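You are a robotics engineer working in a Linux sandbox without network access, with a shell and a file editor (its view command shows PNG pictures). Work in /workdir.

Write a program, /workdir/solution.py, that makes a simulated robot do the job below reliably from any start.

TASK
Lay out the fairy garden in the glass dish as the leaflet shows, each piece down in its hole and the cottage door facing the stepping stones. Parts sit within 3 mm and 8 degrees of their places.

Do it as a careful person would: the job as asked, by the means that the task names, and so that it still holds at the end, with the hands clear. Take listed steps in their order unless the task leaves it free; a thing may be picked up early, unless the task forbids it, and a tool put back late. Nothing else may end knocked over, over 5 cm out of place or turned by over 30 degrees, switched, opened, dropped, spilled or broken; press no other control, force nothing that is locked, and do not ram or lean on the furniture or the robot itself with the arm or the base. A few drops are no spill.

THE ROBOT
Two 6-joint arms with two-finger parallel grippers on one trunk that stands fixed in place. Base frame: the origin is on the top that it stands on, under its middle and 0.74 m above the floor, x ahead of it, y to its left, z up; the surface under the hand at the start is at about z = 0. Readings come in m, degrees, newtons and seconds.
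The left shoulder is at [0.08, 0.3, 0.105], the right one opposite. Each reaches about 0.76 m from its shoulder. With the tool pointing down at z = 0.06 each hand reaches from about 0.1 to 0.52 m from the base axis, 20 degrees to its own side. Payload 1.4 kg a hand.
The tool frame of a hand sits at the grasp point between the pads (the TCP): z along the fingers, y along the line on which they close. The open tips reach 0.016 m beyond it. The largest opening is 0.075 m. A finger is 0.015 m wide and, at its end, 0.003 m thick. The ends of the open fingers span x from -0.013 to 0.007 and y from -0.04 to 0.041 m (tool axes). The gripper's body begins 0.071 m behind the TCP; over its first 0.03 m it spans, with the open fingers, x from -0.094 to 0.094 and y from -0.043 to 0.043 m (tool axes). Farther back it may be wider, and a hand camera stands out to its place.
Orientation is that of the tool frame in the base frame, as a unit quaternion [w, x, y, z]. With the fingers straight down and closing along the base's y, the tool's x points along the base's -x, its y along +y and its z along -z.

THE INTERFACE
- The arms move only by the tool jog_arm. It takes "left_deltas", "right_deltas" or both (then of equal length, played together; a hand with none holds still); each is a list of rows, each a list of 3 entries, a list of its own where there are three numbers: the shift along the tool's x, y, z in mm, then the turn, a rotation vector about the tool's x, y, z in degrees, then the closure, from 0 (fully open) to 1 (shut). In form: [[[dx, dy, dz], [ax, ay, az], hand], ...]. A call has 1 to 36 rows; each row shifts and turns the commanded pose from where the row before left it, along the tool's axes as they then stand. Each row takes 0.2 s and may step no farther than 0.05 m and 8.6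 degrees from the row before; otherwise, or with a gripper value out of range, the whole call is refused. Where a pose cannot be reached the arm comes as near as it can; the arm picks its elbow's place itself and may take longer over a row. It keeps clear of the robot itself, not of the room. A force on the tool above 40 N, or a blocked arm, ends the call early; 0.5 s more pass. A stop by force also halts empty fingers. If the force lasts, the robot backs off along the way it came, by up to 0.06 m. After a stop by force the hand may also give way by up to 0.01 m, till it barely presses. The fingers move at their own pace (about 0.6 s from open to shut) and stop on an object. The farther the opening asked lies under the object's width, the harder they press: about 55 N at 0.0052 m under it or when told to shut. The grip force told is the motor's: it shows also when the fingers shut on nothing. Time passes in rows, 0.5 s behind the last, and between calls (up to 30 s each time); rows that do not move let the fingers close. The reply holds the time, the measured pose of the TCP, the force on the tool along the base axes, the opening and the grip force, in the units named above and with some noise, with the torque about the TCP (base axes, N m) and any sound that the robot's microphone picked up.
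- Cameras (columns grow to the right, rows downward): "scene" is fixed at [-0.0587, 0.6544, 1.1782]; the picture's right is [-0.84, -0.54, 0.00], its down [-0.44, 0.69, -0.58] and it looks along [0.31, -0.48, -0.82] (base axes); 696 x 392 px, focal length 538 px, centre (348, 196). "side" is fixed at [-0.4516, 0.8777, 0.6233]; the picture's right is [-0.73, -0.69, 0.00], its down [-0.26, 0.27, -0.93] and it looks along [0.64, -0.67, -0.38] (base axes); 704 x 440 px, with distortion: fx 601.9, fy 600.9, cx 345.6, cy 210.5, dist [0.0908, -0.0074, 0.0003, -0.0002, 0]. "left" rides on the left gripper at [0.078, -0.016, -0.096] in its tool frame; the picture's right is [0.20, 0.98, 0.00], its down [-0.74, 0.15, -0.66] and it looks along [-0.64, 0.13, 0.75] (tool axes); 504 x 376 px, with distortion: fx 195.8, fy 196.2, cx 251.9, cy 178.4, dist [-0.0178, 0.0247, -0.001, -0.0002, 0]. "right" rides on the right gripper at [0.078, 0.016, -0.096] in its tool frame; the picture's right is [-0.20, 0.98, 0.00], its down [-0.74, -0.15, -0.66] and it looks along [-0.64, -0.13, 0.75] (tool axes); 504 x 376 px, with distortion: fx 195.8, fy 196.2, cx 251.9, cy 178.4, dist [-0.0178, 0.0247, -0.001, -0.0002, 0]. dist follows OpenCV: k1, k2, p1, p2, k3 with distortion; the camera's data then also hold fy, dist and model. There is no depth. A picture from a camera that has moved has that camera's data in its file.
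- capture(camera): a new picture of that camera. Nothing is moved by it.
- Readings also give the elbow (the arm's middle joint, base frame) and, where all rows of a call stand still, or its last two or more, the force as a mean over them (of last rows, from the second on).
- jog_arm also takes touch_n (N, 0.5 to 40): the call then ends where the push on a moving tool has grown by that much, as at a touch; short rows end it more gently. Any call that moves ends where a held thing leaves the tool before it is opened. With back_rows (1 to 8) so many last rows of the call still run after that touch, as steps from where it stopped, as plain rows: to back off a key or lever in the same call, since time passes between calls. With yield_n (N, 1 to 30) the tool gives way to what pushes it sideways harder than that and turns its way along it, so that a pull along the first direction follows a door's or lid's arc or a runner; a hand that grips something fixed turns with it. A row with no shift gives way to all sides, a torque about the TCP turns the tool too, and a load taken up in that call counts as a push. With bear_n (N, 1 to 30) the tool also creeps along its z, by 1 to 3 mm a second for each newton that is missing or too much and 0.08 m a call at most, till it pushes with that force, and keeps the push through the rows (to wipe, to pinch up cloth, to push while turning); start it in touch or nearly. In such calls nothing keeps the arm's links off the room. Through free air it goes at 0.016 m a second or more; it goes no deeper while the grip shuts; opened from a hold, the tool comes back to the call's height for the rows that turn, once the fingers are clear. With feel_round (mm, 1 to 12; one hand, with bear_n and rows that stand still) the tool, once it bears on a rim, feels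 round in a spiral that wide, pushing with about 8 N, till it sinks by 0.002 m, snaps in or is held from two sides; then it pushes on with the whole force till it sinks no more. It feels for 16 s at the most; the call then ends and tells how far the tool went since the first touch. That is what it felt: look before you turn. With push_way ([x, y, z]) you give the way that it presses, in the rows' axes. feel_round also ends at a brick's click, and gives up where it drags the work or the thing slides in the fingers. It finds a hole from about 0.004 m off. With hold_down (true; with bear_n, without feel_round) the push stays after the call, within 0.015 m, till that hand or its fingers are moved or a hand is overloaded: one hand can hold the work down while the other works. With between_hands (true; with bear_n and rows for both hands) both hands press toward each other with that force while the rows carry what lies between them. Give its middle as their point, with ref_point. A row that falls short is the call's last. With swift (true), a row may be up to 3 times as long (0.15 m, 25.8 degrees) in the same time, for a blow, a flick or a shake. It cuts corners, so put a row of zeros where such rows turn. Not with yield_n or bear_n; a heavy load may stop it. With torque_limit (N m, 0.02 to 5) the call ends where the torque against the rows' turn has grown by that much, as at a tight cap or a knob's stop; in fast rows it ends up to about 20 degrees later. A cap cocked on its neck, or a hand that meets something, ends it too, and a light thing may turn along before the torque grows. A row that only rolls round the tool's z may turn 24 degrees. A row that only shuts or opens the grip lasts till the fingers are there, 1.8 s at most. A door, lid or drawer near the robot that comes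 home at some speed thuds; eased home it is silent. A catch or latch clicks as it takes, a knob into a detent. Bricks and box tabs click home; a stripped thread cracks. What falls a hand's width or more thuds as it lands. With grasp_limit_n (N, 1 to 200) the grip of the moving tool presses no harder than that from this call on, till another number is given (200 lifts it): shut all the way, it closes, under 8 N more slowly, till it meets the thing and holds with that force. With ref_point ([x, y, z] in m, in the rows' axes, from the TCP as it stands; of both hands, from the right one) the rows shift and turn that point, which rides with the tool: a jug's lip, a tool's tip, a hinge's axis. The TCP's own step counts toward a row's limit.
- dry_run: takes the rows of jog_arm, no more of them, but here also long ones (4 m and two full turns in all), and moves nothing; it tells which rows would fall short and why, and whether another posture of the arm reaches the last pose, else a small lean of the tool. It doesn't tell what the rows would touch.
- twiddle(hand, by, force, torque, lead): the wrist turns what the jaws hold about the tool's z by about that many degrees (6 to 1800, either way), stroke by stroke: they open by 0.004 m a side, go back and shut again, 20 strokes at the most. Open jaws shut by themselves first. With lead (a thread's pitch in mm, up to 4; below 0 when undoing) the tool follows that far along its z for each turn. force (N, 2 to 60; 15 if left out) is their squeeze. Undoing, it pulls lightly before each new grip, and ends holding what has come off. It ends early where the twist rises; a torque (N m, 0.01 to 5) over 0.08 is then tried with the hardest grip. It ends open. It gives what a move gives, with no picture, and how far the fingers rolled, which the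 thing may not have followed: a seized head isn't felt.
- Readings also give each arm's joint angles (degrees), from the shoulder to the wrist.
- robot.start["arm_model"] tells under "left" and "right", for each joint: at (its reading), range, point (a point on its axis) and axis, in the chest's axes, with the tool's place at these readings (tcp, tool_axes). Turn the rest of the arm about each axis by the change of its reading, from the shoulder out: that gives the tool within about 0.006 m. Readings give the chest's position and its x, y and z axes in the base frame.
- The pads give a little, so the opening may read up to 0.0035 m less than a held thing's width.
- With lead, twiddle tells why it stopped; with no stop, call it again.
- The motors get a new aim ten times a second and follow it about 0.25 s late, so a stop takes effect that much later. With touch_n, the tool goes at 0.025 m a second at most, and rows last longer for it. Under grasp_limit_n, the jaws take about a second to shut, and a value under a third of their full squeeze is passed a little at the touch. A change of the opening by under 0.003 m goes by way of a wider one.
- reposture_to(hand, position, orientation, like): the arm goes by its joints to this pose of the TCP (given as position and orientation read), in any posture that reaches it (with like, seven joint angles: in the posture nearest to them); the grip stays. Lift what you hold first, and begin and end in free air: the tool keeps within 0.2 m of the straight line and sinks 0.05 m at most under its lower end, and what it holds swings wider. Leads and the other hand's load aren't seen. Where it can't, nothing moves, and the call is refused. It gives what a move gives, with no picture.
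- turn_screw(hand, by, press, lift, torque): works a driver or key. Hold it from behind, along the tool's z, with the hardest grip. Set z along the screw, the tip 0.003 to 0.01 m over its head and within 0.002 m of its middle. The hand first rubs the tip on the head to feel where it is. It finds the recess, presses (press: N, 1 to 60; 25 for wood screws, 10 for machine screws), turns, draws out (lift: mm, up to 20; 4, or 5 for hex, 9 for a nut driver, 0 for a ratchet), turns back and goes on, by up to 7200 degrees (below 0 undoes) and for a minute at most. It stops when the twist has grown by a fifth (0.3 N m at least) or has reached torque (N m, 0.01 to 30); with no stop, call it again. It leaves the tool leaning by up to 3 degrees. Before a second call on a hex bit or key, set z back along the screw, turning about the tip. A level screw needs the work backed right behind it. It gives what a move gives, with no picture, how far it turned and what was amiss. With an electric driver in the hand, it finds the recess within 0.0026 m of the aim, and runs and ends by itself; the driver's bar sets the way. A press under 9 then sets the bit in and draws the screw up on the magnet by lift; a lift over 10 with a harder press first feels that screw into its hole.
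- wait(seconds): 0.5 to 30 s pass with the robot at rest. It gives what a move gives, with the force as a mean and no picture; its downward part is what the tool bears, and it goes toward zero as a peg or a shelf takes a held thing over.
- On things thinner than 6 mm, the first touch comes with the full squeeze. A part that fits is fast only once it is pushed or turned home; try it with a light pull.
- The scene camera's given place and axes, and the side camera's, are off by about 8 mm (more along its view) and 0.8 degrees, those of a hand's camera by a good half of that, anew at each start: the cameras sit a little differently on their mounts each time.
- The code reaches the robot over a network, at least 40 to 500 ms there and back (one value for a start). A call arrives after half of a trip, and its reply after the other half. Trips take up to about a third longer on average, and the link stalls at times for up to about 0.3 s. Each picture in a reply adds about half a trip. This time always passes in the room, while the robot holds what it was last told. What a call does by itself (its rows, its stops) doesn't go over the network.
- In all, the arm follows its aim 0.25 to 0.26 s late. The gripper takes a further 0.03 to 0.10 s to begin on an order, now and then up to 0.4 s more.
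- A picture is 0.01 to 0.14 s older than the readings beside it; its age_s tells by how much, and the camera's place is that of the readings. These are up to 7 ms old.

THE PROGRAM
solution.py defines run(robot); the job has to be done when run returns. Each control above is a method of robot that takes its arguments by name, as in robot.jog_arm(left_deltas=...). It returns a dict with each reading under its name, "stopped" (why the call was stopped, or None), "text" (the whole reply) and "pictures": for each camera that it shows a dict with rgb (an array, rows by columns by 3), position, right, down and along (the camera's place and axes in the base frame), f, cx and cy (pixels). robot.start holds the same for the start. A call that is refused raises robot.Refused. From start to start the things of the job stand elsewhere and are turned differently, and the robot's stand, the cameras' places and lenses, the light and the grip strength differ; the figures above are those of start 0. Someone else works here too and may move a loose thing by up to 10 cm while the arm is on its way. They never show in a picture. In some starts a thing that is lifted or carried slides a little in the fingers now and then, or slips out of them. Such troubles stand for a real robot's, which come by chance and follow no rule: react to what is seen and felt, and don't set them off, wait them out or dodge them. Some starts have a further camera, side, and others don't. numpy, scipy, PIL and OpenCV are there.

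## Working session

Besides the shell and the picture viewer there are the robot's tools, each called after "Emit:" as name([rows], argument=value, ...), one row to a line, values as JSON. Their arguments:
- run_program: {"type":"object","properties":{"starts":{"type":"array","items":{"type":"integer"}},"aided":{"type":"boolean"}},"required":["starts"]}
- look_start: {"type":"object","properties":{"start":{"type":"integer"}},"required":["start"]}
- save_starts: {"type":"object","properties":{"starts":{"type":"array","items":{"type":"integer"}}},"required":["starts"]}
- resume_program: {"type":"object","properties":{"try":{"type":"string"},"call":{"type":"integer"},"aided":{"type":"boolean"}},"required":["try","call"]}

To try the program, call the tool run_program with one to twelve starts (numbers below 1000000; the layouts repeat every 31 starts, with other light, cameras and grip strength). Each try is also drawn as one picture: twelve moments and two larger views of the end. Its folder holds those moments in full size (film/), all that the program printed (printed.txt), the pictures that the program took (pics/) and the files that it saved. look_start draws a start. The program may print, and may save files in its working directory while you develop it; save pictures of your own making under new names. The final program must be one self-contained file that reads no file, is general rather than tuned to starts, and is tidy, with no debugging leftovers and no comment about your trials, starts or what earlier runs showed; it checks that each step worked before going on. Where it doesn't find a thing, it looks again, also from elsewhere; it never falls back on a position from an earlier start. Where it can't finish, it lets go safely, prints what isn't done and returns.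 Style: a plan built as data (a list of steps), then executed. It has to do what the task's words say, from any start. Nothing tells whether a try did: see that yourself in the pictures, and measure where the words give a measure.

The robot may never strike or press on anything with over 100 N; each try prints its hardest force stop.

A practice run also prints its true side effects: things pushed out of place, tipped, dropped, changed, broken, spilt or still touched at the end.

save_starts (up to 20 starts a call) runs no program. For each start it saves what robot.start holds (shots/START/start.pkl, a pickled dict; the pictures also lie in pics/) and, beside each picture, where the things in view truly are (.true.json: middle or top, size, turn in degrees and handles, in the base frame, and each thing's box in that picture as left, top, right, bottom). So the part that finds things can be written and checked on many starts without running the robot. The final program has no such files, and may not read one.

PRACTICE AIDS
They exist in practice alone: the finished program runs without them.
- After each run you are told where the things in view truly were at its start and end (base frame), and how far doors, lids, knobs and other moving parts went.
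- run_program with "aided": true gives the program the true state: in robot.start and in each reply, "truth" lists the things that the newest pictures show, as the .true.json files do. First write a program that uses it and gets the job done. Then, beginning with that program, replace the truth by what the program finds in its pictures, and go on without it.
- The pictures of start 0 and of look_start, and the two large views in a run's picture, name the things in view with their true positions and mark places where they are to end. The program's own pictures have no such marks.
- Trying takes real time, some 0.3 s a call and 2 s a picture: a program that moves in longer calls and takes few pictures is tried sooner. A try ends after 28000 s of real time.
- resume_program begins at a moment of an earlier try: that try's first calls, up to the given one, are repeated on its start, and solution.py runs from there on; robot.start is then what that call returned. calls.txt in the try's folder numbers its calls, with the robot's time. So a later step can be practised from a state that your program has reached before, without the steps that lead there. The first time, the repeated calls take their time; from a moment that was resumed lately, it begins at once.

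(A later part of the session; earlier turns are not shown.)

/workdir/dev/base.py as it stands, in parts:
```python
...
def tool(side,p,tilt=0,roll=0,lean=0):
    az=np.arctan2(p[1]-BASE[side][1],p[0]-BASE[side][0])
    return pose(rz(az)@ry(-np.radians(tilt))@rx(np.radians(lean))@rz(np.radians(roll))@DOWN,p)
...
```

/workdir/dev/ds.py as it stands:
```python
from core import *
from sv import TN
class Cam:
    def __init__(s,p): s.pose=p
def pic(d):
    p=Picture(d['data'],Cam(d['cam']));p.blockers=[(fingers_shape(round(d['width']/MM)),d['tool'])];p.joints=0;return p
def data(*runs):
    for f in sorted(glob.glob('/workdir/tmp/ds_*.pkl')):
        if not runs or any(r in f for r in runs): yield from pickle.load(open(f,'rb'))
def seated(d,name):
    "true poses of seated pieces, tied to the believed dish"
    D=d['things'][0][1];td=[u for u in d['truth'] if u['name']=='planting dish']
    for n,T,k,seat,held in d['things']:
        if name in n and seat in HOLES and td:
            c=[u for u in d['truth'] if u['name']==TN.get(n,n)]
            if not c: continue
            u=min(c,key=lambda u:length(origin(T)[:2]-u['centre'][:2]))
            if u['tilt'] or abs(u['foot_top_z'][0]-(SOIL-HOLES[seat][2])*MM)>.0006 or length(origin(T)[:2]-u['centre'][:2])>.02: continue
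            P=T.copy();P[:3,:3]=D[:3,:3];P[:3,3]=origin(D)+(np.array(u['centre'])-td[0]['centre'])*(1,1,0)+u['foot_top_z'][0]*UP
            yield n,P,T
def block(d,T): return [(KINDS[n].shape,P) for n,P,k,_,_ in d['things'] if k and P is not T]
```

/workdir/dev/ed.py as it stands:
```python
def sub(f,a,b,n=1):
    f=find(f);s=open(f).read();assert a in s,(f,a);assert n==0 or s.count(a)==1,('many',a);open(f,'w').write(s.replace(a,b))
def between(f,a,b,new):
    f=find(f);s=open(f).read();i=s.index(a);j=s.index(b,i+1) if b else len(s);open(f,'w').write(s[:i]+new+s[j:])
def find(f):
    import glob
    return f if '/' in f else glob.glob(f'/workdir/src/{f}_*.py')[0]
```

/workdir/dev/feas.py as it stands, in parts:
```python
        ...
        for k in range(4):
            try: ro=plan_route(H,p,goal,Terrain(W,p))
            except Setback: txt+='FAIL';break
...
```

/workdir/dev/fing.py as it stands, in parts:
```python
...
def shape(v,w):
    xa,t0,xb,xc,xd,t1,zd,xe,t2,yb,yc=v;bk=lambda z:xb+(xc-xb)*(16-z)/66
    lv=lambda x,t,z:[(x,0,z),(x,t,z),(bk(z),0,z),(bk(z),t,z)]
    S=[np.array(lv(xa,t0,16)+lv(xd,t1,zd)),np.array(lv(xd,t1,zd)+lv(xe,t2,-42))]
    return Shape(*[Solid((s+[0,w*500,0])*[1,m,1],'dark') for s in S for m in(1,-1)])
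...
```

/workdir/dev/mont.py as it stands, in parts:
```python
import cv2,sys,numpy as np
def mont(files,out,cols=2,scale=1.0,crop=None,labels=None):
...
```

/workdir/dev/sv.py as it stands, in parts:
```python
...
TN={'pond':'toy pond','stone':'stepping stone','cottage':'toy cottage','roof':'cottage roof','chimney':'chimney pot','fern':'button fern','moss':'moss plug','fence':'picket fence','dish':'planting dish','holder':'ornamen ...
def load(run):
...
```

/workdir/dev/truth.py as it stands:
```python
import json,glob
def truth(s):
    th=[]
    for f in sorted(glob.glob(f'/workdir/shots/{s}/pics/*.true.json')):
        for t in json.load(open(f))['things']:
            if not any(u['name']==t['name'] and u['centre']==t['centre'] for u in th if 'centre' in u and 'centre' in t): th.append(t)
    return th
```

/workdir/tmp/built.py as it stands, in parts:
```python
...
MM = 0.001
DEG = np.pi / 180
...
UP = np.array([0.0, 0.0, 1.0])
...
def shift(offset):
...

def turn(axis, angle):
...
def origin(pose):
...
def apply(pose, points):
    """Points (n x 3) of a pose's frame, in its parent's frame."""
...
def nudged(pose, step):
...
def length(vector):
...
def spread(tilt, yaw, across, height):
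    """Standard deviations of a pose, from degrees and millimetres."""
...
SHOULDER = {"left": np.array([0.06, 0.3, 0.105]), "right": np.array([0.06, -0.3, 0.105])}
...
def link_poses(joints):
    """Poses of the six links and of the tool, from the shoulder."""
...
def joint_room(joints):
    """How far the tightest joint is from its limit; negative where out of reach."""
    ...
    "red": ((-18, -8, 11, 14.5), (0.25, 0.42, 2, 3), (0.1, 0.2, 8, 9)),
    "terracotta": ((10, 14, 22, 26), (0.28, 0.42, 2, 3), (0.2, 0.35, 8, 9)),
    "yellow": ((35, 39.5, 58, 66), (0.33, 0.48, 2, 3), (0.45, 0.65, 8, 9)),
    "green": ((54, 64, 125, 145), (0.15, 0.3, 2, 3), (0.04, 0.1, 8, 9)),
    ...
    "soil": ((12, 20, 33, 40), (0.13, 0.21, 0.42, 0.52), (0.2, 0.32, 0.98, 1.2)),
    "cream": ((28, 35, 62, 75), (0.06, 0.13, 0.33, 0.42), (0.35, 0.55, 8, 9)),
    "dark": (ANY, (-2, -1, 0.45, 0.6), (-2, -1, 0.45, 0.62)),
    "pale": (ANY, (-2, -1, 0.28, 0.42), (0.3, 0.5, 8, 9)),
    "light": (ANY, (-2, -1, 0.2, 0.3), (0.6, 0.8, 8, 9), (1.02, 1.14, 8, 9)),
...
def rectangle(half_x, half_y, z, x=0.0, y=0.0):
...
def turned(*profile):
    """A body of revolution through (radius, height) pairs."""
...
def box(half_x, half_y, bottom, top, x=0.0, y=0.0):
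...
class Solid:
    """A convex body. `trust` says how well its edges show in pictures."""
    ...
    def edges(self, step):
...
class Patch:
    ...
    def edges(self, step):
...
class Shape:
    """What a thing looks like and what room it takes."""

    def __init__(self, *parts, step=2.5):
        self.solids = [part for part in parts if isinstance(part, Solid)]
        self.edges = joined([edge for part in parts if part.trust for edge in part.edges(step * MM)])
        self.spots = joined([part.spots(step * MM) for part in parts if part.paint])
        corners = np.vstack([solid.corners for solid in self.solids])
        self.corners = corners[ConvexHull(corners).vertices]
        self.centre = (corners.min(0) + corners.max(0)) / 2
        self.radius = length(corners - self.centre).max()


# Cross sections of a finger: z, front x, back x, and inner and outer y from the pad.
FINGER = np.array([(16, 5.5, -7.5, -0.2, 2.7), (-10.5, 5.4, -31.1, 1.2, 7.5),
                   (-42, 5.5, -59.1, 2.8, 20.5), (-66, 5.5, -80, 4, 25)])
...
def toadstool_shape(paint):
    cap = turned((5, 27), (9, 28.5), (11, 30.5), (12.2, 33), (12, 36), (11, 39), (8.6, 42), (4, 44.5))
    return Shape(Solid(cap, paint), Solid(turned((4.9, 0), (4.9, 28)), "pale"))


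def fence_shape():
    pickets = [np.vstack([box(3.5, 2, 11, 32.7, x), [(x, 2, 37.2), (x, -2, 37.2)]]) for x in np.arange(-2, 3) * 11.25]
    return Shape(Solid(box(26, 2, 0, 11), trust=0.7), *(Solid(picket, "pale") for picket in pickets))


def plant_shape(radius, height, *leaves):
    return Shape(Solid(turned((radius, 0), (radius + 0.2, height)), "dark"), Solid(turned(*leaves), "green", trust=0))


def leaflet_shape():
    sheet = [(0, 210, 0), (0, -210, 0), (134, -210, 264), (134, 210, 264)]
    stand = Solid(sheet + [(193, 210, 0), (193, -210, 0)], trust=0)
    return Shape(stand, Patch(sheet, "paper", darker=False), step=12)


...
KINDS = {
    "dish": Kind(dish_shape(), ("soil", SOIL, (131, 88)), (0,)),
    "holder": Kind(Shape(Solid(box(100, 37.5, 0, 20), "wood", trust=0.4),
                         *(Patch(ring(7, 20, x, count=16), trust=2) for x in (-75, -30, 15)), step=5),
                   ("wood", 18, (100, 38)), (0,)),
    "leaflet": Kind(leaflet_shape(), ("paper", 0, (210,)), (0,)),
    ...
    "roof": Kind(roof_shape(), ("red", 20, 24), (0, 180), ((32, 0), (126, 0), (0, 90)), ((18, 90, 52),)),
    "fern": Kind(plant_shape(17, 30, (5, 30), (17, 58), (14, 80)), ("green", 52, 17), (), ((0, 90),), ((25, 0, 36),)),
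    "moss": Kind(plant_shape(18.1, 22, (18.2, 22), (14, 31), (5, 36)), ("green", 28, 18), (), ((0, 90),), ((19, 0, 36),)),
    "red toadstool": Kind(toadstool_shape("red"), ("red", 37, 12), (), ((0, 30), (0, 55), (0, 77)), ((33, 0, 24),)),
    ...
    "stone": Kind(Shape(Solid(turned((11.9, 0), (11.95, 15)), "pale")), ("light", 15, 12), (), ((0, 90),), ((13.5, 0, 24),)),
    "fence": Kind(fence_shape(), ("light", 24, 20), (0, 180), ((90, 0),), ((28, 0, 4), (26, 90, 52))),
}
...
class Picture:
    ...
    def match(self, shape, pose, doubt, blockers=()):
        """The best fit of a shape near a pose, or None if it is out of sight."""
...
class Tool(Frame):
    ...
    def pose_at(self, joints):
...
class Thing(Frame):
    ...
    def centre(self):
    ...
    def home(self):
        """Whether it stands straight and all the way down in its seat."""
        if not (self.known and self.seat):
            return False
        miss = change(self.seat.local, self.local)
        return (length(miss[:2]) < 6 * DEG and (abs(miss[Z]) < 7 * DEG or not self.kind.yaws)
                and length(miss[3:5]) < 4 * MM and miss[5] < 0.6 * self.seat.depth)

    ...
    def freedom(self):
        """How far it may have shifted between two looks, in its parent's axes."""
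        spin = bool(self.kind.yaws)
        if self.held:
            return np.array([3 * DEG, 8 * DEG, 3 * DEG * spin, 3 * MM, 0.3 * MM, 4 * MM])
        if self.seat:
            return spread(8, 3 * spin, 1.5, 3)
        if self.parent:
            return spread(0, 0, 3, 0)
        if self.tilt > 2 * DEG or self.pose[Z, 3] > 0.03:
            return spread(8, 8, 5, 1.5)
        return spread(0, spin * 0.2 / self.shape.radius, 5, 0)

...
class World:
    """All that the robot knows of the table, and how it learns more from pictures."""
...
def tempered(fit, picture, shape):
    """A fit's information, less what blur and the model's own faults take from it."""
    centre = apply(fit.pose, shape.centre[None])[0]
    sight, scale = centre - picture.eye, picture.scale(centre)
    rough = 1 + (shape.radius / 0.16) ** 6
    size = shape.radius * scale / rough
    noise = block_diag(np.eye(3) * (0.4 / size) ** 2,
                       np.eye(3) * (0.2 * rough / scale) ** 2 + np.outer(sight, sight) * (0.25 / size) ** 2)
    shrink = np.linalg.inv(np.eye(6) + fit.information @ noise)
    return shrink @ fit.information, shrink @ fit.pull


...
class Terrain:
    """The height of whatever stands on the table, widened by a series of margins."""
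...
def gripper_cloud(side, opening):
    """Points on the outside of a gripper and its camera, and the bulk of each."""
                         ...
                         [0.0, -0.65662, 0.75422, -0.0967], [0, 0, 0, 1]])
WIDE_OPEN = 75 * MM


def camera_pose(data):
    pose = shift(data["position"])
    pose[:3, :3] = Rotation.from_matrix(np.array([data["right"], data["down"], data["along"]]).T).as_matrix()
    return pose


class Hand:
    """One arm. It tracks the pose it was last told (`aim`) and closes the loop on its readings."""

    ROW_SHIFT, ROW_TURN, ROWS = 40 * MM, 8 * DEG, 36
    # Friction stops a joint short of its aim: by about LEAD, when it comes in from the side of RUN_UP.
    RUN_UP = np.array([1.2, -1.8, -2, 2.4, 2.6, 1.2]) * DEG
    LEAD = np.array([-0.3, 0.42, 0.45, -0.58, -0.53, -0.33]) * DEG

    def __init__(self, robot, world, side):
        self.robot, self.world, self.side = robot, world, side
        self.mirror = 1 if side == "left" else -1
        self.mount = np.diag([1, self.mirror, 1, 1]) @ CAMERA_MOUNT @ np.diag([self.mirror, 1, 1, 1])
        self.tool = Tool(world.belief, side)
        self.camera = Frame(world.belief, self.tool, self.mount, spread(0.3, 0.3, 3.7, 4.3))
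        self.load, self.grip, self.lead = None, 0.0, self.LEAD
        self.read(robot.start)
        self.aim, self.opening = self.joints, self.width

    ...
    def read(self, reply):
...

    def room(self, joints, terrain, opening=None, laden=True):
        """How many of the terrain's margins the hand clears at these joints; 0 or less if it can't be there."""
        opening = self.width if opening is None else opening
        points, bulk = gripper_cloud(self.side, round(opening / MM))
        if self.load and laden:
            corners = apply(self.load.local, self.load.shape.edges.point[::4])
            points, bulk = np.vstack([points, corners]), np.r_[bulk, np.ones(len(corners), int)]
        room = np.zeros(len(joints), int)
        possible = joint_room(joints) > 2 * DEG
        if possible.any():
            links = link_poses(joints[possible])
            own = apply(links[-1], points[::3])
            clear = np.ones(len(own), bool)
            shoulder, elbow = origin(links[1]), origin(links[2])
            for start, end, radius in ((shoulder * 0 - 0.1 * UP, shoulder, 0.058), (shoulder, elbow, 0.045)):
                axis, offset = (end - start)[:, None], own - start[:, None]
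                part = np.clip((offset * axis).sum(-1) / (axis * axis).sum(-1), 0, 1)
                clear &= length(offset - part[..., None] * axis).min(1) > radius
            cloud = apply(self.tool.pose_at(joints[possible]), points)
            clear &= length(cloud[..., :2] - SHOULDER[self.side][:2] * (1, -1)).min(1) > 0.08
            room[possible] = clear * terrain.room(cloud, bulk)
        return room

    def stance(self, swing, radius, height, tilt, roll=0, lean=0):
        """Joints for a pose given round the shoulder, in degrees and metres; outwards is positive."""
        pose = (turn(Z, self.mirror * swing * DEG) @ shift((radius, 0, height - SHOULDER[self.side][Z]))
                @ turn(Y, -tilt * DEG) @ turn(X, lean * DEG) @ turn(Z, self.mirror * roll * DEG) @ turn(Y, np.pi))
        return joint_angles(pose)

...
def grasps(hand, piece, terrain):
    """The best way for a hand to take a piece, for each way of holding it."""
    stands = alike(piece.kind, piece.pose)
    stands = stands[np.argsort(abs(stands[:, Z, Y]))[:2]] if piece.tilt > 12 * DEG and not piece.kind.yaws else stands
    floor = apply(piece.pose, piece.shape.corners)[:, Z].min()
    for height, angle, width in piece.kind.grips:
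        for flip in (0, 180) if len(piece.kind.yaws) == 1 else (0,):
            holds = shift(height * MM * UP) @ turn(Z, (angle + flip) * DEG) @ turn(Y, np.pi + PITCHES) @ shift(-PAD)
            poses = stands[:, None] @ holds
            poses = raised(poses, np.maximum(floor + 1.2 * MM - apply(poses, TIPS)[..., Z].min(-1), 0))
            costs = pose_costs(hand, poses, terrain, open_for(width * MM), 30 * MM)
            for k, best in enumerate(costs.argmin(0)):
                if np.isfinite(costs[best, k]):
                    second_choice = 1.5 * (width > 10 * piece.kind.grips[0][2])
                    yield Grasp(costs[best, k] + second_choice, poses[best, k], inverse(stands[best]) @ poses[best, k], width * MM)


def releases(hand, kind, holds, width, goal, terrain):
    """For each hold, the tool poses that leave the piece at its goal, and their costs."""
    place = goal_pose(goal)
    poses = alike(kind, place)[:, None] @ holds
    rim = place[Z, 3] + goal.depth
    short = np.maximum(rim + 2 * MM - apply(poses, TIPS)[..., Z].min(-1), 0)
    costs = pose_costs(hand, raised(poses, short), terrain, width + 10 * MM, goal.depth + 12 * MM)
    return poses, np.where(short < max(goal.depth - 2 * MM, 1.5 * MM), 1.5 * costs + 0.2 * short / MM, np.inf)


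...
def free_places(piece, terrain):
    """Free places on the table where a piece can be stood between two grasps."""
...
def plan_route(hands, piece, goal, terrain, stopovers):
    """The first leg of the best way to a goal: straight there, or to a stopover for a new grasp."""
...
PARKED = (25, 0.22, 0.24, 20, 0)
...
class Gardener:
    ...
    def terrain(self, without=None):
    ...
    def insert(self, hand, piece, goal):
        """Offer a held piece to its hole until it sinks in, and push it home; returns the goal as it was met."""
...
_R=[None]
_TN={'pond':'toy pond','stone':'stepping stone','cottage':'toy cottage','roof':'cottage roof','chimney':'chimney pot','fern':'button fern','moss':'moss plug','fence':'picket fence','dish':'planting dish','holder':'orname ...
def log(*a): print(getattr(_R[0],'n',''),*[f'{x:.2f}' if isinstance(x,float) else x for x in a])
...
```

```bash
cd /workdir/dev; cat o1.py; cat > sc.py <<'E'
# score + tilt statistics of pieces that are truly where believed, on the dumped pictures
from ds import *
import collections
names=sys.argv[1].split(',');R=collections.defaultdict(list)
for d in data():
    p=None
    for n,T,k,seat,held in d['things']:
        if not any(a in n for a in names) or not d['truth']: continue
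        sh=KINDS[n].shape;c=[u for u in d['truth'] if u['name']==TN.get(n,n)];ctr=apply(T,sh.centre[None])[0]
        if not c or length(ctr-origin(d['cam']))>.25: continue
        u=min(c,key=lambda u:length(ctr-u['centre']))
        if length(ctr-u['centre'])>.02 or u['tilt']>2: continue
        p=p or pic(d);T0=T.copy()
        if not held or 1:
            T0=nudged(T,np.r_[np.cross(T[:3,2],d['things'][0][1][:3,2]),0,0,0]);T0[:3,3]+=ctr-apply(T0,sh.centre[None])[0]
        bl=block(d,T)
        f=p.match(sh,T0,np.diag(spread(.5,1.5*bool(KINDS[n].yaws),2,2)**2),bl)
        if not f or f.shown<.4: continue
        S=np.diag(spread(8,3*bool(KINDS[n].yaws),1.5,3)**2);g=p.match(sh,f.pose,S,bl)
        g=g if g and g.evidence>1.12*f.evidence else f
        I,b=tempered(g,p,sh);st=S@np.linalg.solve(np.eye(6)+I@S,b)
        R[n,'held' if held else 'seat' if seat else 'free'].append((f.score,length(st[:2])/DEG,d['run'][-2:].strip('t'),d['call']))
for k,v in sorted(R.items()):
    a=np.array([x[:2] for x in v]);print(k,len(v),'score',np.percentile(a[:,0],[0,5,25,50]),'tilt',np.percentile(a[:,1],[50,90,100]).round(1),[x[2:] for x in sorted(v)[:3]],[x[2:] for x in sorted(v,key=lambda x:-x[1])[:2]])
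E
time python sc.py stone,toad,moss,fern,fence,chim,cott,roof,pond
```

```text
from ds import *
ims=[];name=sys.argv[1];step=int(sys.argv[2]);h=int(sys.argv[3]);c=0
for d in data():
    for n,P,T in seated(d,name):
        p=pic(d);S=KINDS[n].shape;B=block(d,T)
        if p.scale(origin(P)+.03*UP)>1000 and p.sees(apply(P,S.corners[S.corners[:,2]>.02]),B).mean()>.85:
            c+=1
            if c%step==0 and len(ims)<12: ims.append(overlay(p,[(S,P,B)],h,240//(2*h),text=f"{d['run'][-2:]} {d['call']}",centre=origin(P)+(S.centre[2]+.005)*UP))
print(c);mont(ims,'/workdir/tmp/a.png',6)
('chimney', 'free') 17 score [0.57 0.65 0.83 0.86] tilt [0.9 1.5 1.6] [('3', 221), ('2', 251), ('7', 130)] [('0', 184), ('7', 207)]
('chimney', 'held') 8 score [0.45 0.46 0.48 0.53] tilt [1.  1.9 2.3] [('0', 194), ('3', 231), ('3', 229)] [('3', 229), ('0', 194)]
('chimney', 'seat') 350 score [0.26 0.41 0.62 0.72] tilt [ 0.8  2.1 12.4] [('0', 442), ('0', 327), ('0', 453)] [('0', 266), ('0', 356)]
('cottage', 'free') 59 score [0.29 0.41 0.5  0.74] tilt [0.3 0.7 1. ] [('4', 1883), ('4', 1896), ('4', 1886)] [('4', 176), ('4', 221)]
('cottage', 'held') 11 score [0.61 0.62 0.69 0.73] tilt [0.4 0.8 0.9] [('2', 203), ('2', 206), ('3', 170)] [('3', 170), ('2', 206)]
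('cottage', 'seat') 17 score [0.46 0.52 0.64 0.71] tilt [0.4 1.4 1.8] [('3', 205), ('3', 199), ('3', 197)] [('0', 167), ('2', 233)]
('fence', 'free') 90 score [0.32 0.43 0.46 0.52] tilt [1.5 4.9 7.7] [('0', 184), ('4', 1825), ('2', 251)] [('4', 1812), ('4', 1825)]
('fence', 'held') 23 score [0.35 0.36 0.4  0.46] tilt [1.1 4.5 8.7] [('0', 775), ('2', 637), ('0', 873)] [('0', 775), ('3', 937)]
('fence', 'seat') 80 score [0.22 0.27 0.49 0.57] tilt [1.2 2.3 6.9] [('2', 905), ('2', 718), ('2', 994)] [('7', 468), ('2', 961)]
('fern', 'free') 46 score [0.54 0.55 0.67 0.7 ] tilt [0.5 0.7 3.9] [('2', 163), ('2', 165), ('4', 72)] [('2', 163), ('7', 99)]
('fern', 'held') 22 score [0.4  0.42 0.46 0.49] tilt [0.6 1.4 6.1] [('3', 802), ('2', 437), ('7', 331)] [('0', 709), ('3', 802)]
('fern', 'seat') 206 score [0.41 0.49 0.56 0.6 ] tilt [0.5 1.1 9.4] [('2', 961), ('2', 877), ('4', 1712)] [('2', 875), ('2', 497)]
('moss', 'free') 27 score [0.58 0.62 0.65 0.68] tilt [0.8 1.4 1.5] [('7', 49), ('2', 156), ('2', 400)] [('2', 49), ('3', 855)]
('moss', 'held') 16 score [0.33 0.38 0.46 0.48] tilt [ 0.9  8.8 12.7] [('3', 840), ('0', 750), ('3', 870)] [('3', 840), ('0', 744)]
('moss', 'seat') 103 score [0.25 0.35 0.41 0.47] tilt [ 2.   7.3 13.7] [('4', 1863), ('3', 1011), ('3', 971)] [('3', 1011), ('3', 940)]
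('pond', 'free') 13 score [0.73 0.75 0.78 0.8 ] tilt [0.3 0.6 0.6] [('5', 51), ('0', 51), ('3', 51)] [('5', 51), ('4', 49)]
('pond', 'held') 12 score [0.61 0.62 0.74 0.76] tilt [0.8 1.1 1.1] [('2', 59), ('2', 61), ('7', 60)] [('7', 60), ('0', 59)]
('pond', 'seat') 443 score [0.   0.53 0.81 0.85] tilt [ 0.4  0.9 15.2] [('7', 123), ('7', 468), ('7', 441)] [('7', 93), ('4', 1735)]
('red toadstool', 'free') 59 score [0.47 0.5  0.57 0.61] tilt [1.1 2.  3.3] [('4', 1634), ('4', 1606), ('0', 59)] [('0', 59), ('3', 161)]
('red toadstool', 'held') 34 score [0.52 0.53 0.57 0.62] tilt [1.2 2.2 2.8] [('4', 386), ('0', 519), ('3', 436)] [('2', 379), ('4', 1614)]
('red toadstool', 'seat') 423 score [0.26 0.32 0.4  0.48] tilt [3.3 5.7 7.7] [('3', 981), ('3', 919), ('7', 407)] [('2', 855), ('7', 438)]
('roof', 'free') 14 score [0.53 0.56 0.59 0.63] tilt [0.5 1.5 1.8] [('0', 130), ('0', 159), ('0', 132)] [('4', 266), ('2', 223)]
('roof', 'held') 9 score [0.57 0.59 0.62 0.66] tilt [0.6 1.2 1.5] [('0', 169), ('2', 235), ('2', 233)] [('7', 191), ('3', 197)]
('roof', 'seat') 367 score [0.47 0.53 0.58 0.62] tilt [0.5 1.1 2.1] [('0', 385), ('2', 292), ('3', 438)] [('7', 289), ('3', 379)]
('stone', 'free') 58 score [0.21 0.41 0.6  0.68] tilt [1.1 2.  9.7] [('3', 101), ('4', 122), ('4', 145)] [('3', 121), ('2', 156)]
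('stone', 'held') 22 score [0.12 0.19 0.28 0.53] tilt [1.5 3.3 3.7] [('0', 87), ('0', 85), ('7', 111)] [('7', 109), ('0', 85)]
('stone', 'seat') 782 score [0.29 0.6  0.76 0.84] tilt [1.2 1.8 9.3] [('4', 1886), ('0', 860), ('2', 621)] [('0', 747), ('3', 242)]
('yellow toadstool', 'free') 23 score [0.53 0.58 0.6  0.61] tilt [0.9 2.5 3.7] [('3', 245), ('4', 346), ('3', 247)] [('4', 326), ('4', 346)]
('yellow toadstool', 'held') 28 score [0.34 0.36 0.45 0.49] tilt [0.6 1.3 1.7] [('4', 1528), ('4', 1499), ('4', 1439)] [('0', 221), ('2', 290)]
('yellow toadstool', 'seat') 279 score [0.06 0.27 0.45 0.52] tilt [ 4.4  6.5 12. ] [('2', 961), ('2', 877), ('3', 339)] [('3', 487), ('3', 706)]
real	4m41.841s
user	4m33.518s
sys	0m3.408s
```

```bash
cd /workdir/dev; python - <<'E'
from ed import *
sub('p2','(0.28, 0.42, 2, 3), (0.2, 0.35, 8, 9))','(0.28, 0.42, 2, 3), (0.12, 0.22, 8, 9))')
sub('p2','(0.33, 0.48, 2, 3), (0.45, 0.65, 8, 9))','(0.33, 0.48, 2, 3), (0.2, 0.38, 8, 9))')
sub('p2','(0.06, 0.13, 0.33, 0.42), (0.35, 0.55, 8, 9))','(0.06, 0.13, 0.33, 0.42), (0.2, 0.4, 8, 9))')
sub('p2','(-2, -1, 0.28, 0.42), (0.3, 0.5, 8, 9))','(-2, -1, 0.28, 0.42), (0.15, 0.33, 8, 9))')
sub('p2b','turned((5, 27), (9, 28.5), (11, 30.5), (12.2, 33), (12, 36), (11, 39), (8.6, 42), (4, 44.5))','turned((5, 28), (9, 29.8), (11.8, 31.7), (12, 34), (11.9, 37.5), (10.8, 41), (8.6, 43.6), (4.5, 45.5))')
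E
python o1.py moss 3 40
```

```text
78
```

View /workdir/tmp/a.png

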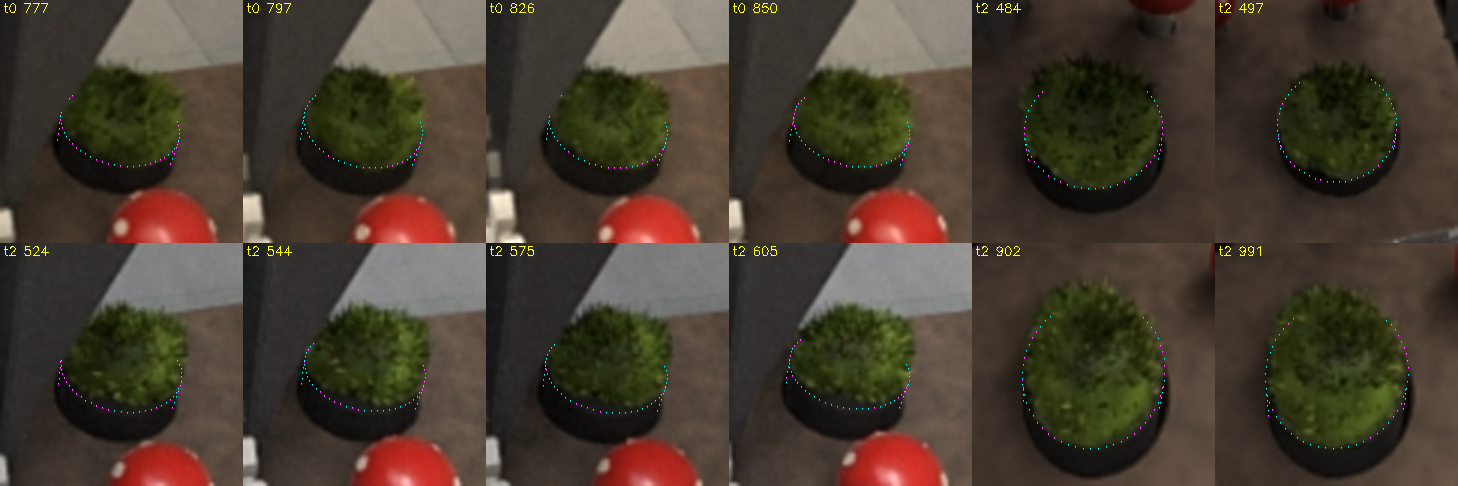

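```bash
cd /workdir; grep -h "inspect\|verify" runs/016_start{0,7}/out.txt | sed -E 's/ +/ /g; s/\[ /[/g' | awk '!s[$0]++' | grep inspect | cut -c1-130 | head -45; cd dev; python o1.py fence 4 50
```

```text
913 inspect pond True [-0.4 -0.4 1.7 0.2 -0.9 -0.6] | err [0.0 0.0 -0.6] tilt 1/0 foot 0.044
913 inspect roof True [-0.2 0.2 0.0 0.3 0.3 0.6] | err [0.2 -0.3 -0.4] tilt 0/0 foot 0.076
913 inspect fern True [-0.2 0.1 0.1 0.1 -0.6 0.2] | err [0.1 -0.4 -0.9] tilt 0/0 foot 0.034
913 inspect fern True [-0.2 -0.8 -0.0 -0.7 0.1 -0.4] | err [-0.4 0.2 -1.4] tilt 1/0 foot 0.034
913 inspect moss True [4.1 0.9 -0.2 -0.2 2.7 -0.1] | err [1.0 -0.0 -0.2] tilt 4/0 foot 0.04
913 inspect red toadstool True [0.3 0.4 -0.1 0.1 0.0 1.1] | err [-0.7 -0.6 0.3] tilt 1/0 foot 0.036
913 inspect red toadstool True [0.2 0.5 -0.1 0.4 -0.2 1.1] | err [0.0 -0.2 0.3] tilt 1/0 foot 0.036
913 inspect yellow toadstool True [1.7 4.6 0.2 0.8 -0.1 4.8] | err [-1.0 -2.9 3.9] tilt 5/0 foot 0.036
913 inspect cottage True [0.4 -0.1 -0.1 0.3 0.9 0.5] | err [-0.2 -1.4 0.5] tilt 0/0 foot 0.042
913 inspect chimney True [0.3 -0.3 0.2 -0.6 0.1 0.1] | err [-0.0 -0.7 0.0] tilt 0/0 foot 0.106
913 inspect stone True [0.8 0.8 -0.3 0.1 -0.0 -0.3] | err [0.0 -0.2 -0.9] tilt 1/0 foot 0.044
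913 inspect stone True [0.2 0.7 0.2 0.2 -0.9 -0.3] | err [-0.0 0.3 -0.8] tilt 1/0 foot 0.044
913 inspect fence True [-0.7 -0.1 -0.1 0.2 -0.4 1.0] | err [-0.3 0.2 0.6] tilt 1/0 foot 0.04
913 inspect fence True [-0.3 -0.1 -0.3 0.8 0.2 1.0] | err [-0.5 -0.4 0.7] tilt 0/0 foot 0.04
521 inspect pond True [0.1 -0.1 1.4 0.6 -0.4 -0.6] | err [0.5 0.3 -0.5] tilt 0/0 foot 0.044
521 inspect roof True [0.1 -0.1 -0.3 0.4 -0.2 1.3] | err [-0.3 0.4 0.0] tilt 0/0 foot 0.076
521 inspect fern True [-0.1 -0.3 -0.1 0.7 -0.3 0.2] | err [-0.1 -0.9 -0.7] tilt 0/0 foot 0.034
521 inspect fern True [-0.1 -0.3 -0.1 -0.5 0.1 -0.1] | err [0.3 -0.9 -1.0] tilt 0/0 foot 0.034
521 inspect moss False [4.9 5.3 -0.4 2.0 -2.6 -2.6] | err [-1.0 5.1 -2.7] tilt 7/0 foot 0.04
521 inspect red toadstool True [0.9 1.1 0.2 -0.1 0.0 1.3] | err [-0.7 -0.8 0.6] tilt 1/0 foot 0.036
521 inspect red toadstool True [0.5 0.5 -0.3 -0.3 0.1 1.0] | err [-0.6 -0.7 0.3] tilt 1/0 foot 0.036
521 inspect yellow toadstool True [0.8 0.5 0.1 -0.6 0.4 2.0] | err [-0.6 -0.6 1.4] tilt 1/0 foot 0.036
521 inspect cottage True [0.0 0.1 0.3 -0.4 -0.5 -0.0] | err [-0.1 -0.3 0.1] tilt 0/0 foot 0.042
521 inspect chimney True [0.1 0.3 -0.1 0.2 0.1 -0.2] | err [-0.2 -0.9 0.2] tilt 0/0 foot 0.106
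521 inspect stone True [0.2 0.5 0.1 0.5 -0.5 -0.4] | err [0.2 -0.5 -0.8] tilt 0/0 foot 0.044
521 inspect stone True [0.1 0.6 -0.1 -0.7 0.8 -0.2] | err [-0.0 -0.6 -0.7] tilt 1/0 foot 0.044
521 inspect fence True [0.5 0.0 0.3 0.3 -0.4 0.6] | err [0.3 -0.2 0.2] tilt 1/0 foot 0.04
521 inspect fence True [1.9 0.0 -0.4 0.0 1.6 0.5] | err [-0.2 -2.0 0.1] tilt 2/0 foot 0.04
540 inspect pond True [0.1 -0.1 1.5 0.6 -0.4 -0.6] | err [0.5 0.2 -0.5] tilt 0/0 foot 0.044
540 inspect roof True [0.1 -0.1 -0.3 0.6 -0.3 1.2] | err [-0.3 0.6 -0.0] tilt 0/0 foot 0.076
540 inspect fern True [-0.1 -0.3 0.0 0.8 -0.5 0.3] | err [-0.1 -0.7 -0.6] tilt 0/0 foot 0.034
540 inspect fern True [-0.1 -0.3 -0.1 -0.6 0.2 -0.2] | err [0.4 -1.0 -1.1] tilt 0/0 foot 0.034
540 inspect moss True [1.5 -1.4 -0.3 0.2 2.0 0.5] | err [-0.1 -1.8 0.5] tilt 2/0 foot 0.04
540 inspect red toadstool True [1.0 1.0 0.3 -0.1 0.1 1.4] | err [-0.7 -0.8 0.7] tilt 1/0 foot 0.036
540 inspect red toadstool True [1.0 0.4 -0.5 -0.2 0.3 1.2] | err [-0.6 -0.7 0.5] tilt 1/0 foot 0.036
540 inspect yellow toadstool True [0.8 0.8 0.2 -0.6 0.4 2.1] | err [-0.7 -0.5 1.5] tilt 1/0 foot 0.036
540 inspect cottage True [-0.0 0.1 0.3 -0.4 -0.5 0.1] | err [-0.0 -0.4 0.2] tilt 0/0 foot 0.042
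540 inspect chimney True [0.1 0.3 -0.1 0.2 0.1 -0.1] | err [-0.2 -0.9 0.2] tilt 0/0 foot 0.106
540 inspect stone True [0.2 0.5 0.1 0.5 -0.5 -0.3] | err [0.1 -0.5 -0.7] tilt 1/0 foot 0.044
540 inspect stone True [0.1 0.7 -0.1 -0.7 0.8 -0.2] | err [-0.1 -0.6 -0.7] tilt 1/0 foot 0.044
540 inspect fence True [0.1 -0.1 0.3 0.3 -0.5 0.5] | err [0.2 -0.3 0.1] tilt 0/0 foot 0.04
540 inspect fence True [1.8 0.1 -0.4 0.1 1.5 0.6] | err [-0.2 -1.9 0.2] tilt 2/0 foot 0.04
30
```

View /workdir/tmp/a.png

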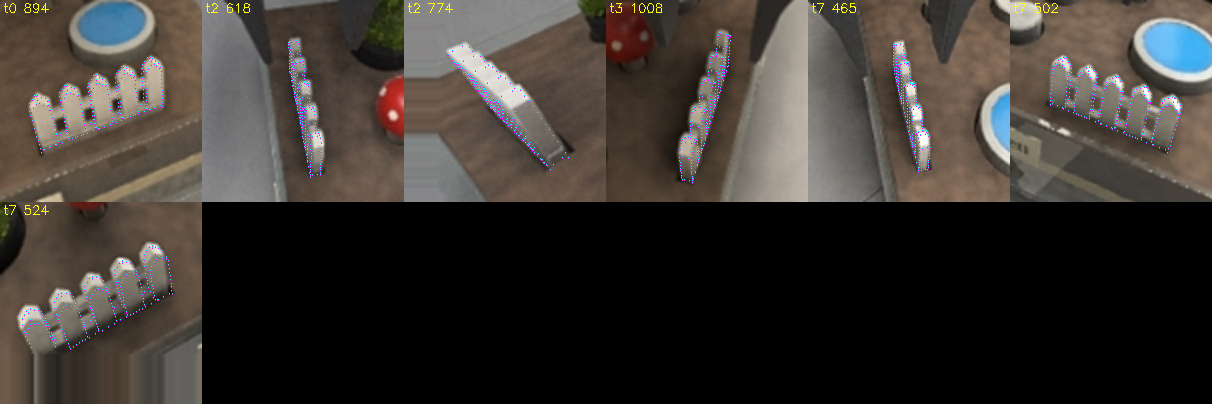

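```bash
cd /workdir/dev; python - <<'E'
from ed import *
sub('p2','''    """What a thing looks like and what room it takes."""

    def __init__(self, *parts, step=2.5):
''','''    """What a thing looks like and what room it takes. A `rough` one has edges that stray from the model's."""

    def __init__(self, *parts, step=2.5, rough=1.0):
''')
sub('p2','''        self.radius = length(corners - self.centre).max()


# Cross''','''        self.radius = length(corners - self.centre).max()
        self.rough = rough + (self.radius / 0.16) ** 6


# Cross''')
sub('p5','''    rough = 1 + (shape.radius / 0.16) ** 6
    size = shape.radius * scale / rough
''','''    size = shape.radius * scale / shape.rough
''')
sub('p5','(0.2 * rough / scale)','(0.2 * shape.rough / scale)')
sub('p2b','''    return Shape(Solid(box(26, 2, 0, 11), trust=0.7), *(Solid(picket, "pale") for picket in pickets))''',
'''    rails = [Solid(box(26, 2, 0, 11), trust=0.7), Solid(box(25, 1.5, 22.5, 26.5), trust=0.5)]
    return Shape(*rails, *(Solid(picket, "pale") for picket in pickets))''')
between('p2b','def plant_shape','def leaflet_shape','''def plant_shape(radius, height, leaves, rough):
    plug = Solid(turned((radius, 0), (radius + 0.2, height)), "dark")
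    return Shape(plug, Solid(turned(*leaves), "green", trust=0), rough=rough)


''')
sub('p2b','plant_shape(17, 30, (5, 30), (17, 58), (14, 80)), ("green", 52, 17), ','plant_shape(17, 30, ((5, 30), (17, 58), (14, 80)), rough=1.5),\n                 ("green", 52, 17), ')
sub('p2b','plant_shape(18.1, 22, (18.2, 22), (14, 31), (5, 36)), ("green", 28, 18), ','plant_shape(18.1, 22, ((18.2, 22), (14, 31), (5, 36)), rough=3),\n                 ("green", 28, 18), ')
sub('p2b','((28, 0, 4), (26, 90, 52))','((26, 90, 52),)')
sub('p5','''        spin = bool(self.kind.yaws)
        if self.held:
            return np.array([3 * DEG, 8 * DEG, 3 * DEG * spin, 3 * MM, 0.3 * MM, 4 * MM])
        if self.seat:
            return spread(8, 3 * spin, 1.5, 3)
''','''        spin, lean = bool(self.kind.yaws), 8 / self.shape.rough
        if self.held:
            return np.array([0.4 * lean * DEG, lean * DEG, 3 * DEG * spin, 3 * MM, 0.3 * MM, 4 * MM])
        if self.seat:
            return spread(lean, 3 * spin, 1.5, 3)
''')
sub('p5','miss[5] < 0.6 * self.seat.depth)','miss[5] < min(0.5 * self.seat.depth, 5 * MM))')
sub('p7','''                    second_choice = 1.5 * (width > 10 * piece.kind.grips[0][2])
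''','')
sub('p7','costs[best, k] + second_choice','costs[best, k]')
sub('p7','max(goal.depth - 2 * MM, 1.5 * MM)','max(goal.depth - 2 * MM, 4 * MM)')
between('p6','    def room(self, joints','    def stance','''    def clearance(self, joints):
        """About how far the arm is, at these joints, from where the robot stops it to keep clear of itself."""
        links = [shift(SHOULDER[self.side]) @ link for link in link_poses(joints)]
        shoulder, elbow, forearm, wrist = (origin(link)[:, None] for link in links[1:5])
        gripper = apply(links[-1], gripper_cloud(self.side, 60)[0][::-2])
        arm = np.concatenate([a + (b - a) * np.linspace(0.15, 1, 6)[:, None]
                              for a, b in itertools.pairwise((shoulder, elbow, forearm, wrist))], 1)
        own = [(SHOULDER[self.side] * (1, 1, 0), SHOULDER[self.side] - 14 * MM * UP, 0.071), (shoulder, elbow, 0.032)]
        fixed = [(start * (1, self.mirror, 1), end * (1, self.mirror, 1), radius) for start, end, radius in ROBOT_BODY]
        return np.min([capsule_gap(gripper, *capsule) for capsule in own + fixed]
                      + [capsule_gap(arm, *capsule) - 0.04 for capsule in fixed], 0)

    def room(self, joints, terrain, opening=None, laden=True):
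        """How many of the terrain's margins the hand clears at these joints; 0 or less if it can't be there."""
        opening = self.width if opening is None else opening
        points, bulk = gripper_cloud(self.side, round(opening / MM))
        if self.load and laden:
            corners = apply(self.load.local, self.load.shape.edges.point[::4])
            points, bulk = np.vstack([points, corners]), np.r_[bulk, np.ones(len(corners), int)]
        room = np.zeros(len(joints), int)
        possible = joint_room(joints) > 2 * DEG
        if possible.any():
            cloud = apply(self.tool.pose_at(joints[possible]), points)
            from_itself = np.ceil((self.clearance(joints[possible]) - self.caution) / (5 * MM))
            room[possible] = np.minimum(terrain.room(cloud, bulk), from_itself)
        return room

''')
sub('p6','''WIDE_OPEN = 75 * MM

''','''WIDE_OPEN = 75 * MM
# Capsules that the left arm must keep out of: the mast, its foot, and the parked right arm's base, upper arm and forearm.
ROBOT_BODY = [(np.array(start) * MM, np.array(end) * MM, radius * MM) for start, end, radius in (
    ((27, 0, 50), (-134, 0, 450), 20), ((0, 0, 0), (0, 0, 23), 57), ((60, -300, 0), (60, -300, 91), 71),
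    ((60, -300, 105), (0, -275, 355), 50), ((0, -275, 400), (210, -370, 450), 50))]


def capsule_gap(clouds, start, end, radius):
    """How far each cloud of points stays outside a capsule."""
    axis, offset = end - start, clouds - start
    part = np.clip((offset * axis).sum(-1) / (axis * axis).sum(-1), 0, 1)
    return length(offset - part[..., None] * axis).min(-1) - radius

''')
sub('p6',"self.load, self.grip, self.lead = None, 0.0, self.LEAD","self.load, self.grip, self.lead = None, 0.0, self.LEAD\n        self.caution, self.trail = self.CAUTION, []")
sub('p6',"    ROW_SHIFT, ROW_TURN, ROWS = 40 * MM, 8 * DEG, 36\n","    ROW_SHIFT, ROW_TURN, ROWS = 40 * MM, 8 * DEG, 36\n    CAUTION = -10 * MM  # the least clearance from the robot itself at which a pose is worth asking for\n")
s=open('feas.py').read()
s=s.replace("plan_route(H,p,goal,Terrain(W,p))","plan_route(H,p,goal,Terrain(W,p),lambda p:free_places(p,Terrain(W,p)) if n!='fence' else [])")
open('feas.py','w').write(s)
E
python - <<'E'
import sys;sys.path.insert(0,'/workdir/dev')
from core import *
class R: start=pickle.load(open('/workdir/shots/0/start.pkl','rb'))
h=Hand(R,World([]),'right');q=h.stance(*PARKED);print(q/DEG,[(origin(l)+SHOULDER['right'])*1000 for l in link_poses(q)])
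E
(python feas.py $(seq 0 2 30) > ../tmp/f0.txt &  python feas.py $(seq 1 2 29) > ../tmp/f1.txt; wait); sort -n ../tmp/f0.txt ../tmp/f1.txt
```

```text
[-25.   -13.8   89.29  84.51  -0.    -0.  ] [array([  60., -300.,  105.]), array([  78.13, -308.45,  105.  ]), array([  21.04, -281.83,  361.38]), array([ 222.37, -375.72,  480.86]), array([ 245.31, -386.41,  411.32]), array([ 245.31, -386.41,  411.32]), array([ 259.39, -392.98,  240.  ])]
0 1 s chi:r20(7) yel:r25(6) fer?
1 2 s sto:l35(15)l0(0) yel:FAIL mos:FAIL
2 1 s 
3 1 s mos:l10(5)
4 2 s red:r5(10)l5(2) fen:r30(8)
5 1 s chi:r30(8)
6 2 s roo:r0(13)l5(1) yel:r35(8) red:r25(8)
7 1 s 
8 1 s 
9 1 s 
10 1 s cot:r15(9)r0(0) fen:r20(6)
11 2 s cot:r0(7)l0(0) fen:r25(6)
12 1 s fer:l25(6)
13 2 s cot:r0(8)l0(1) chi?
14 2 s red:r0(8)l10(1)
15 1 s 
16 1 s 
17 1 s chi:r30(8) fen:l45(14)
18 1 s roo:r10(8)r5(0) fer:l30(8)
19 2 s roo:r20(15)l0(0) red:r40(20)l10(1) fen:FAIL
20 1 s 
21 2 s cot:r5(8)l0(0) red:l30(6)
22 1 s sto:FAIL cot:r20(10)l0(0) fen:l30(9)
23 1 s fer:l40(14)
24 1 s sto:l30(10)
25 1 s cot:r5(5)
26 1 s roo:FAIL fen:FAIL
27 1 s cot:r10(8)r0(0) red:r15(7)
28 1 s roo:r10(9)l5(1) red:r15(6)
29 1 s 
30 2 s red:FAIL fer:l0(8)r0(1)
```

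```bash
cd /workdir/dev; python - <<'E'
from ed import *
sub('p6','((60, -300, 105), (0, -275, 355), 50), ((0, -275, 400), (210, -370, 450), 50))]','((78, -308, 105), (21, -282, 361), 50), ((0, -272, 420), (222, -376, 481), 50))]')
E
cat > top.py <<'E'
from core import *
from truth import truth
ims=[]
for s in map(int,sys.argv[1:]):
    im=np.full((380,700,3),255,np.uint8);f=lambda p:(int(400-p[1]*500),int(360-p[0]*500))
    for y in(.3,-.3):
        cv2.circle(im,f((.06,y)),22,(0,0,0),1);cv2.circle(im,f((.06,y)),240,(200,200,200),1)
    cv2.circle(im,f((0,0)),25,(0,0,0),1)
    for t in truth(s):
        if 'centre' not in t: continue
        c=t['centre'];n=t['name'];sz={'planting dish':(.27,.184),'ornament holder':(.2,.075),'picket fence':(.052,.004),'cottage roof':(.052,.045),'toy cottage':(.044,.036)}.get(n)
        if sz: cv2.polylines(im,[np.array([f(p) for p in apply(shift(c)@turn(Z,t['yaw']*DEG),rectangle(sz[0]/2,sz[1]/2,0))])],True,(0,0,200),1)
        else: cv2.circle(im,f(c),int(500*{'toy pond':.022,'button fern':.018,'moss plug':.018,'chimney pot':.007}.get(n,.012)),(200,0,0) if not t['tilt'] else (0,0,255),1)
        if 'dish' not in n and 'holder' not in n and 'fence' not in n: cv2.putText(im,n.replace('toy ','').replace('cottage r','r').replace('stepping ','').replace('button ','')[:4]+(f" t{t['tilt']}" if t['tilt'] else ''),(f(c)[0]+8,f(c)[1]+14),0,.38,(0,90,0),1)
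    cv2.putText(im,str(s),(5,20),0,.7,(0,0,0),1);ims.append(im)
mont(ims,'/workdir/tmp/a.png',2)
E
python top.py 1 19 22 26 30 17
```

```text
(no output)
```

View /workdir/tmp/a.png

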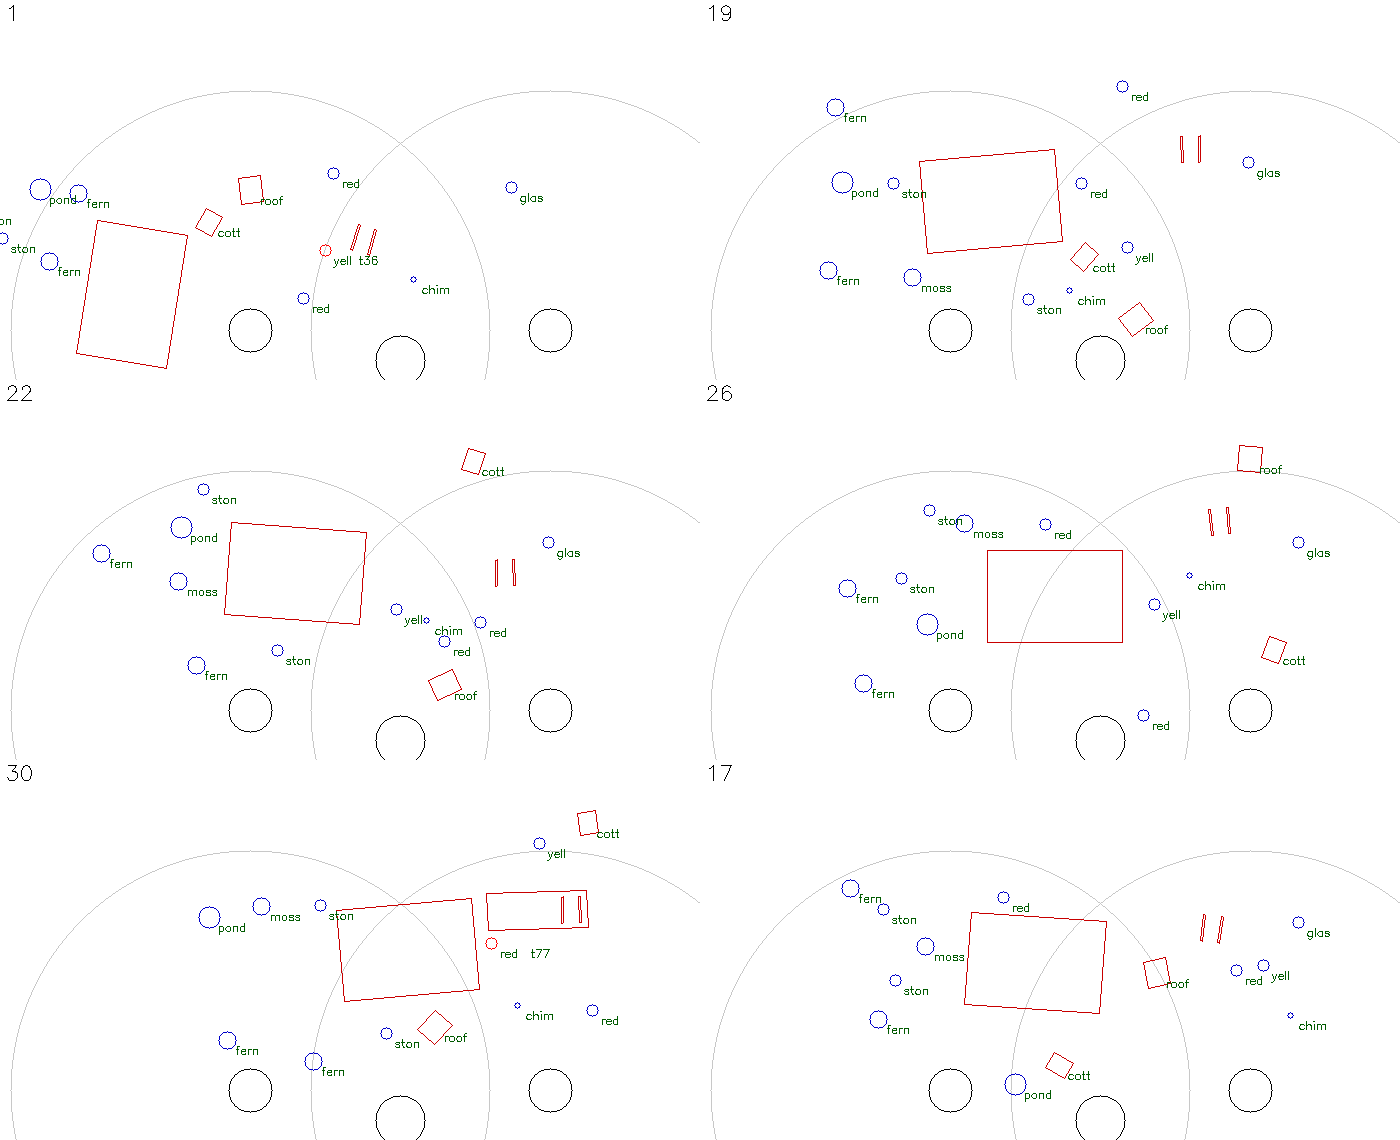

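```bash
cd /workdir/dev; python - <<'E'
from core import *
from truth import truth
ims=[cv2.imread(f'/workdir/shots/{s}/pics/000_scene.png') for s in (1,22,26,30)]
mont(ims,'/workdir/tmp/a.png',2,1.2)
for s,ns in((1,('yellow','moss','stone','fence')),(22,('stone',)),(26,('roof',)),(30,('red','dish','holder'))):
    for t in truth(s):
        if any(n in t['name'] for n in ns): print(s,t['name'],t['centre'],t['yaw'],t['tilt'],t['foot_top_z'])
E
```

```text
1 stepping stone [0.299, 0.845, 0.008] 161.0 0 [0.0, 0.015]
1 stepping stone [0.244, 0.795, 0.008] 65.0 0 [0.0, 0.015]
1 moss plug [0.365, 0.879, 0.018] 84.0 0 [0.0, 0.036]
1 yellow toadstool [0.219, 0.15, 0.021] 5.0 36 [-0.007, 0.048]
1 picket fence [0.245, 0.089, 0.03] -17.0 0 [0.011, 0.048]
1 picket fence [0.235, 0.056, 0.03] -17.0 0 [0.011, 0.048]
22 stepping stone [0.501, 0.393, 0.008] -157.0 0 [0.0, 0.015]
22 stepping stone [0.179, 0.245, 0.008] 75.0 0 [0.0, 0.015]
26 cottage roof [0.562, -0.3, 0.021] -5.0 0 [0.0, 0.042]
30 planting dish [0.34, -0.016, 0.028] -85.0 0 [0.0, 0.055]
30 red toadstool [0.22, -0.385, 0.023] -127.0 0 [0.0, 0.045]
30 red toadstool [0.354, -0.183, 0.01] 131.0 77 [-0.009, 0.028]
30 ornament holder [0.419, -0.275, 0.01] -88.0 0 [0.0, 0.02]
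```

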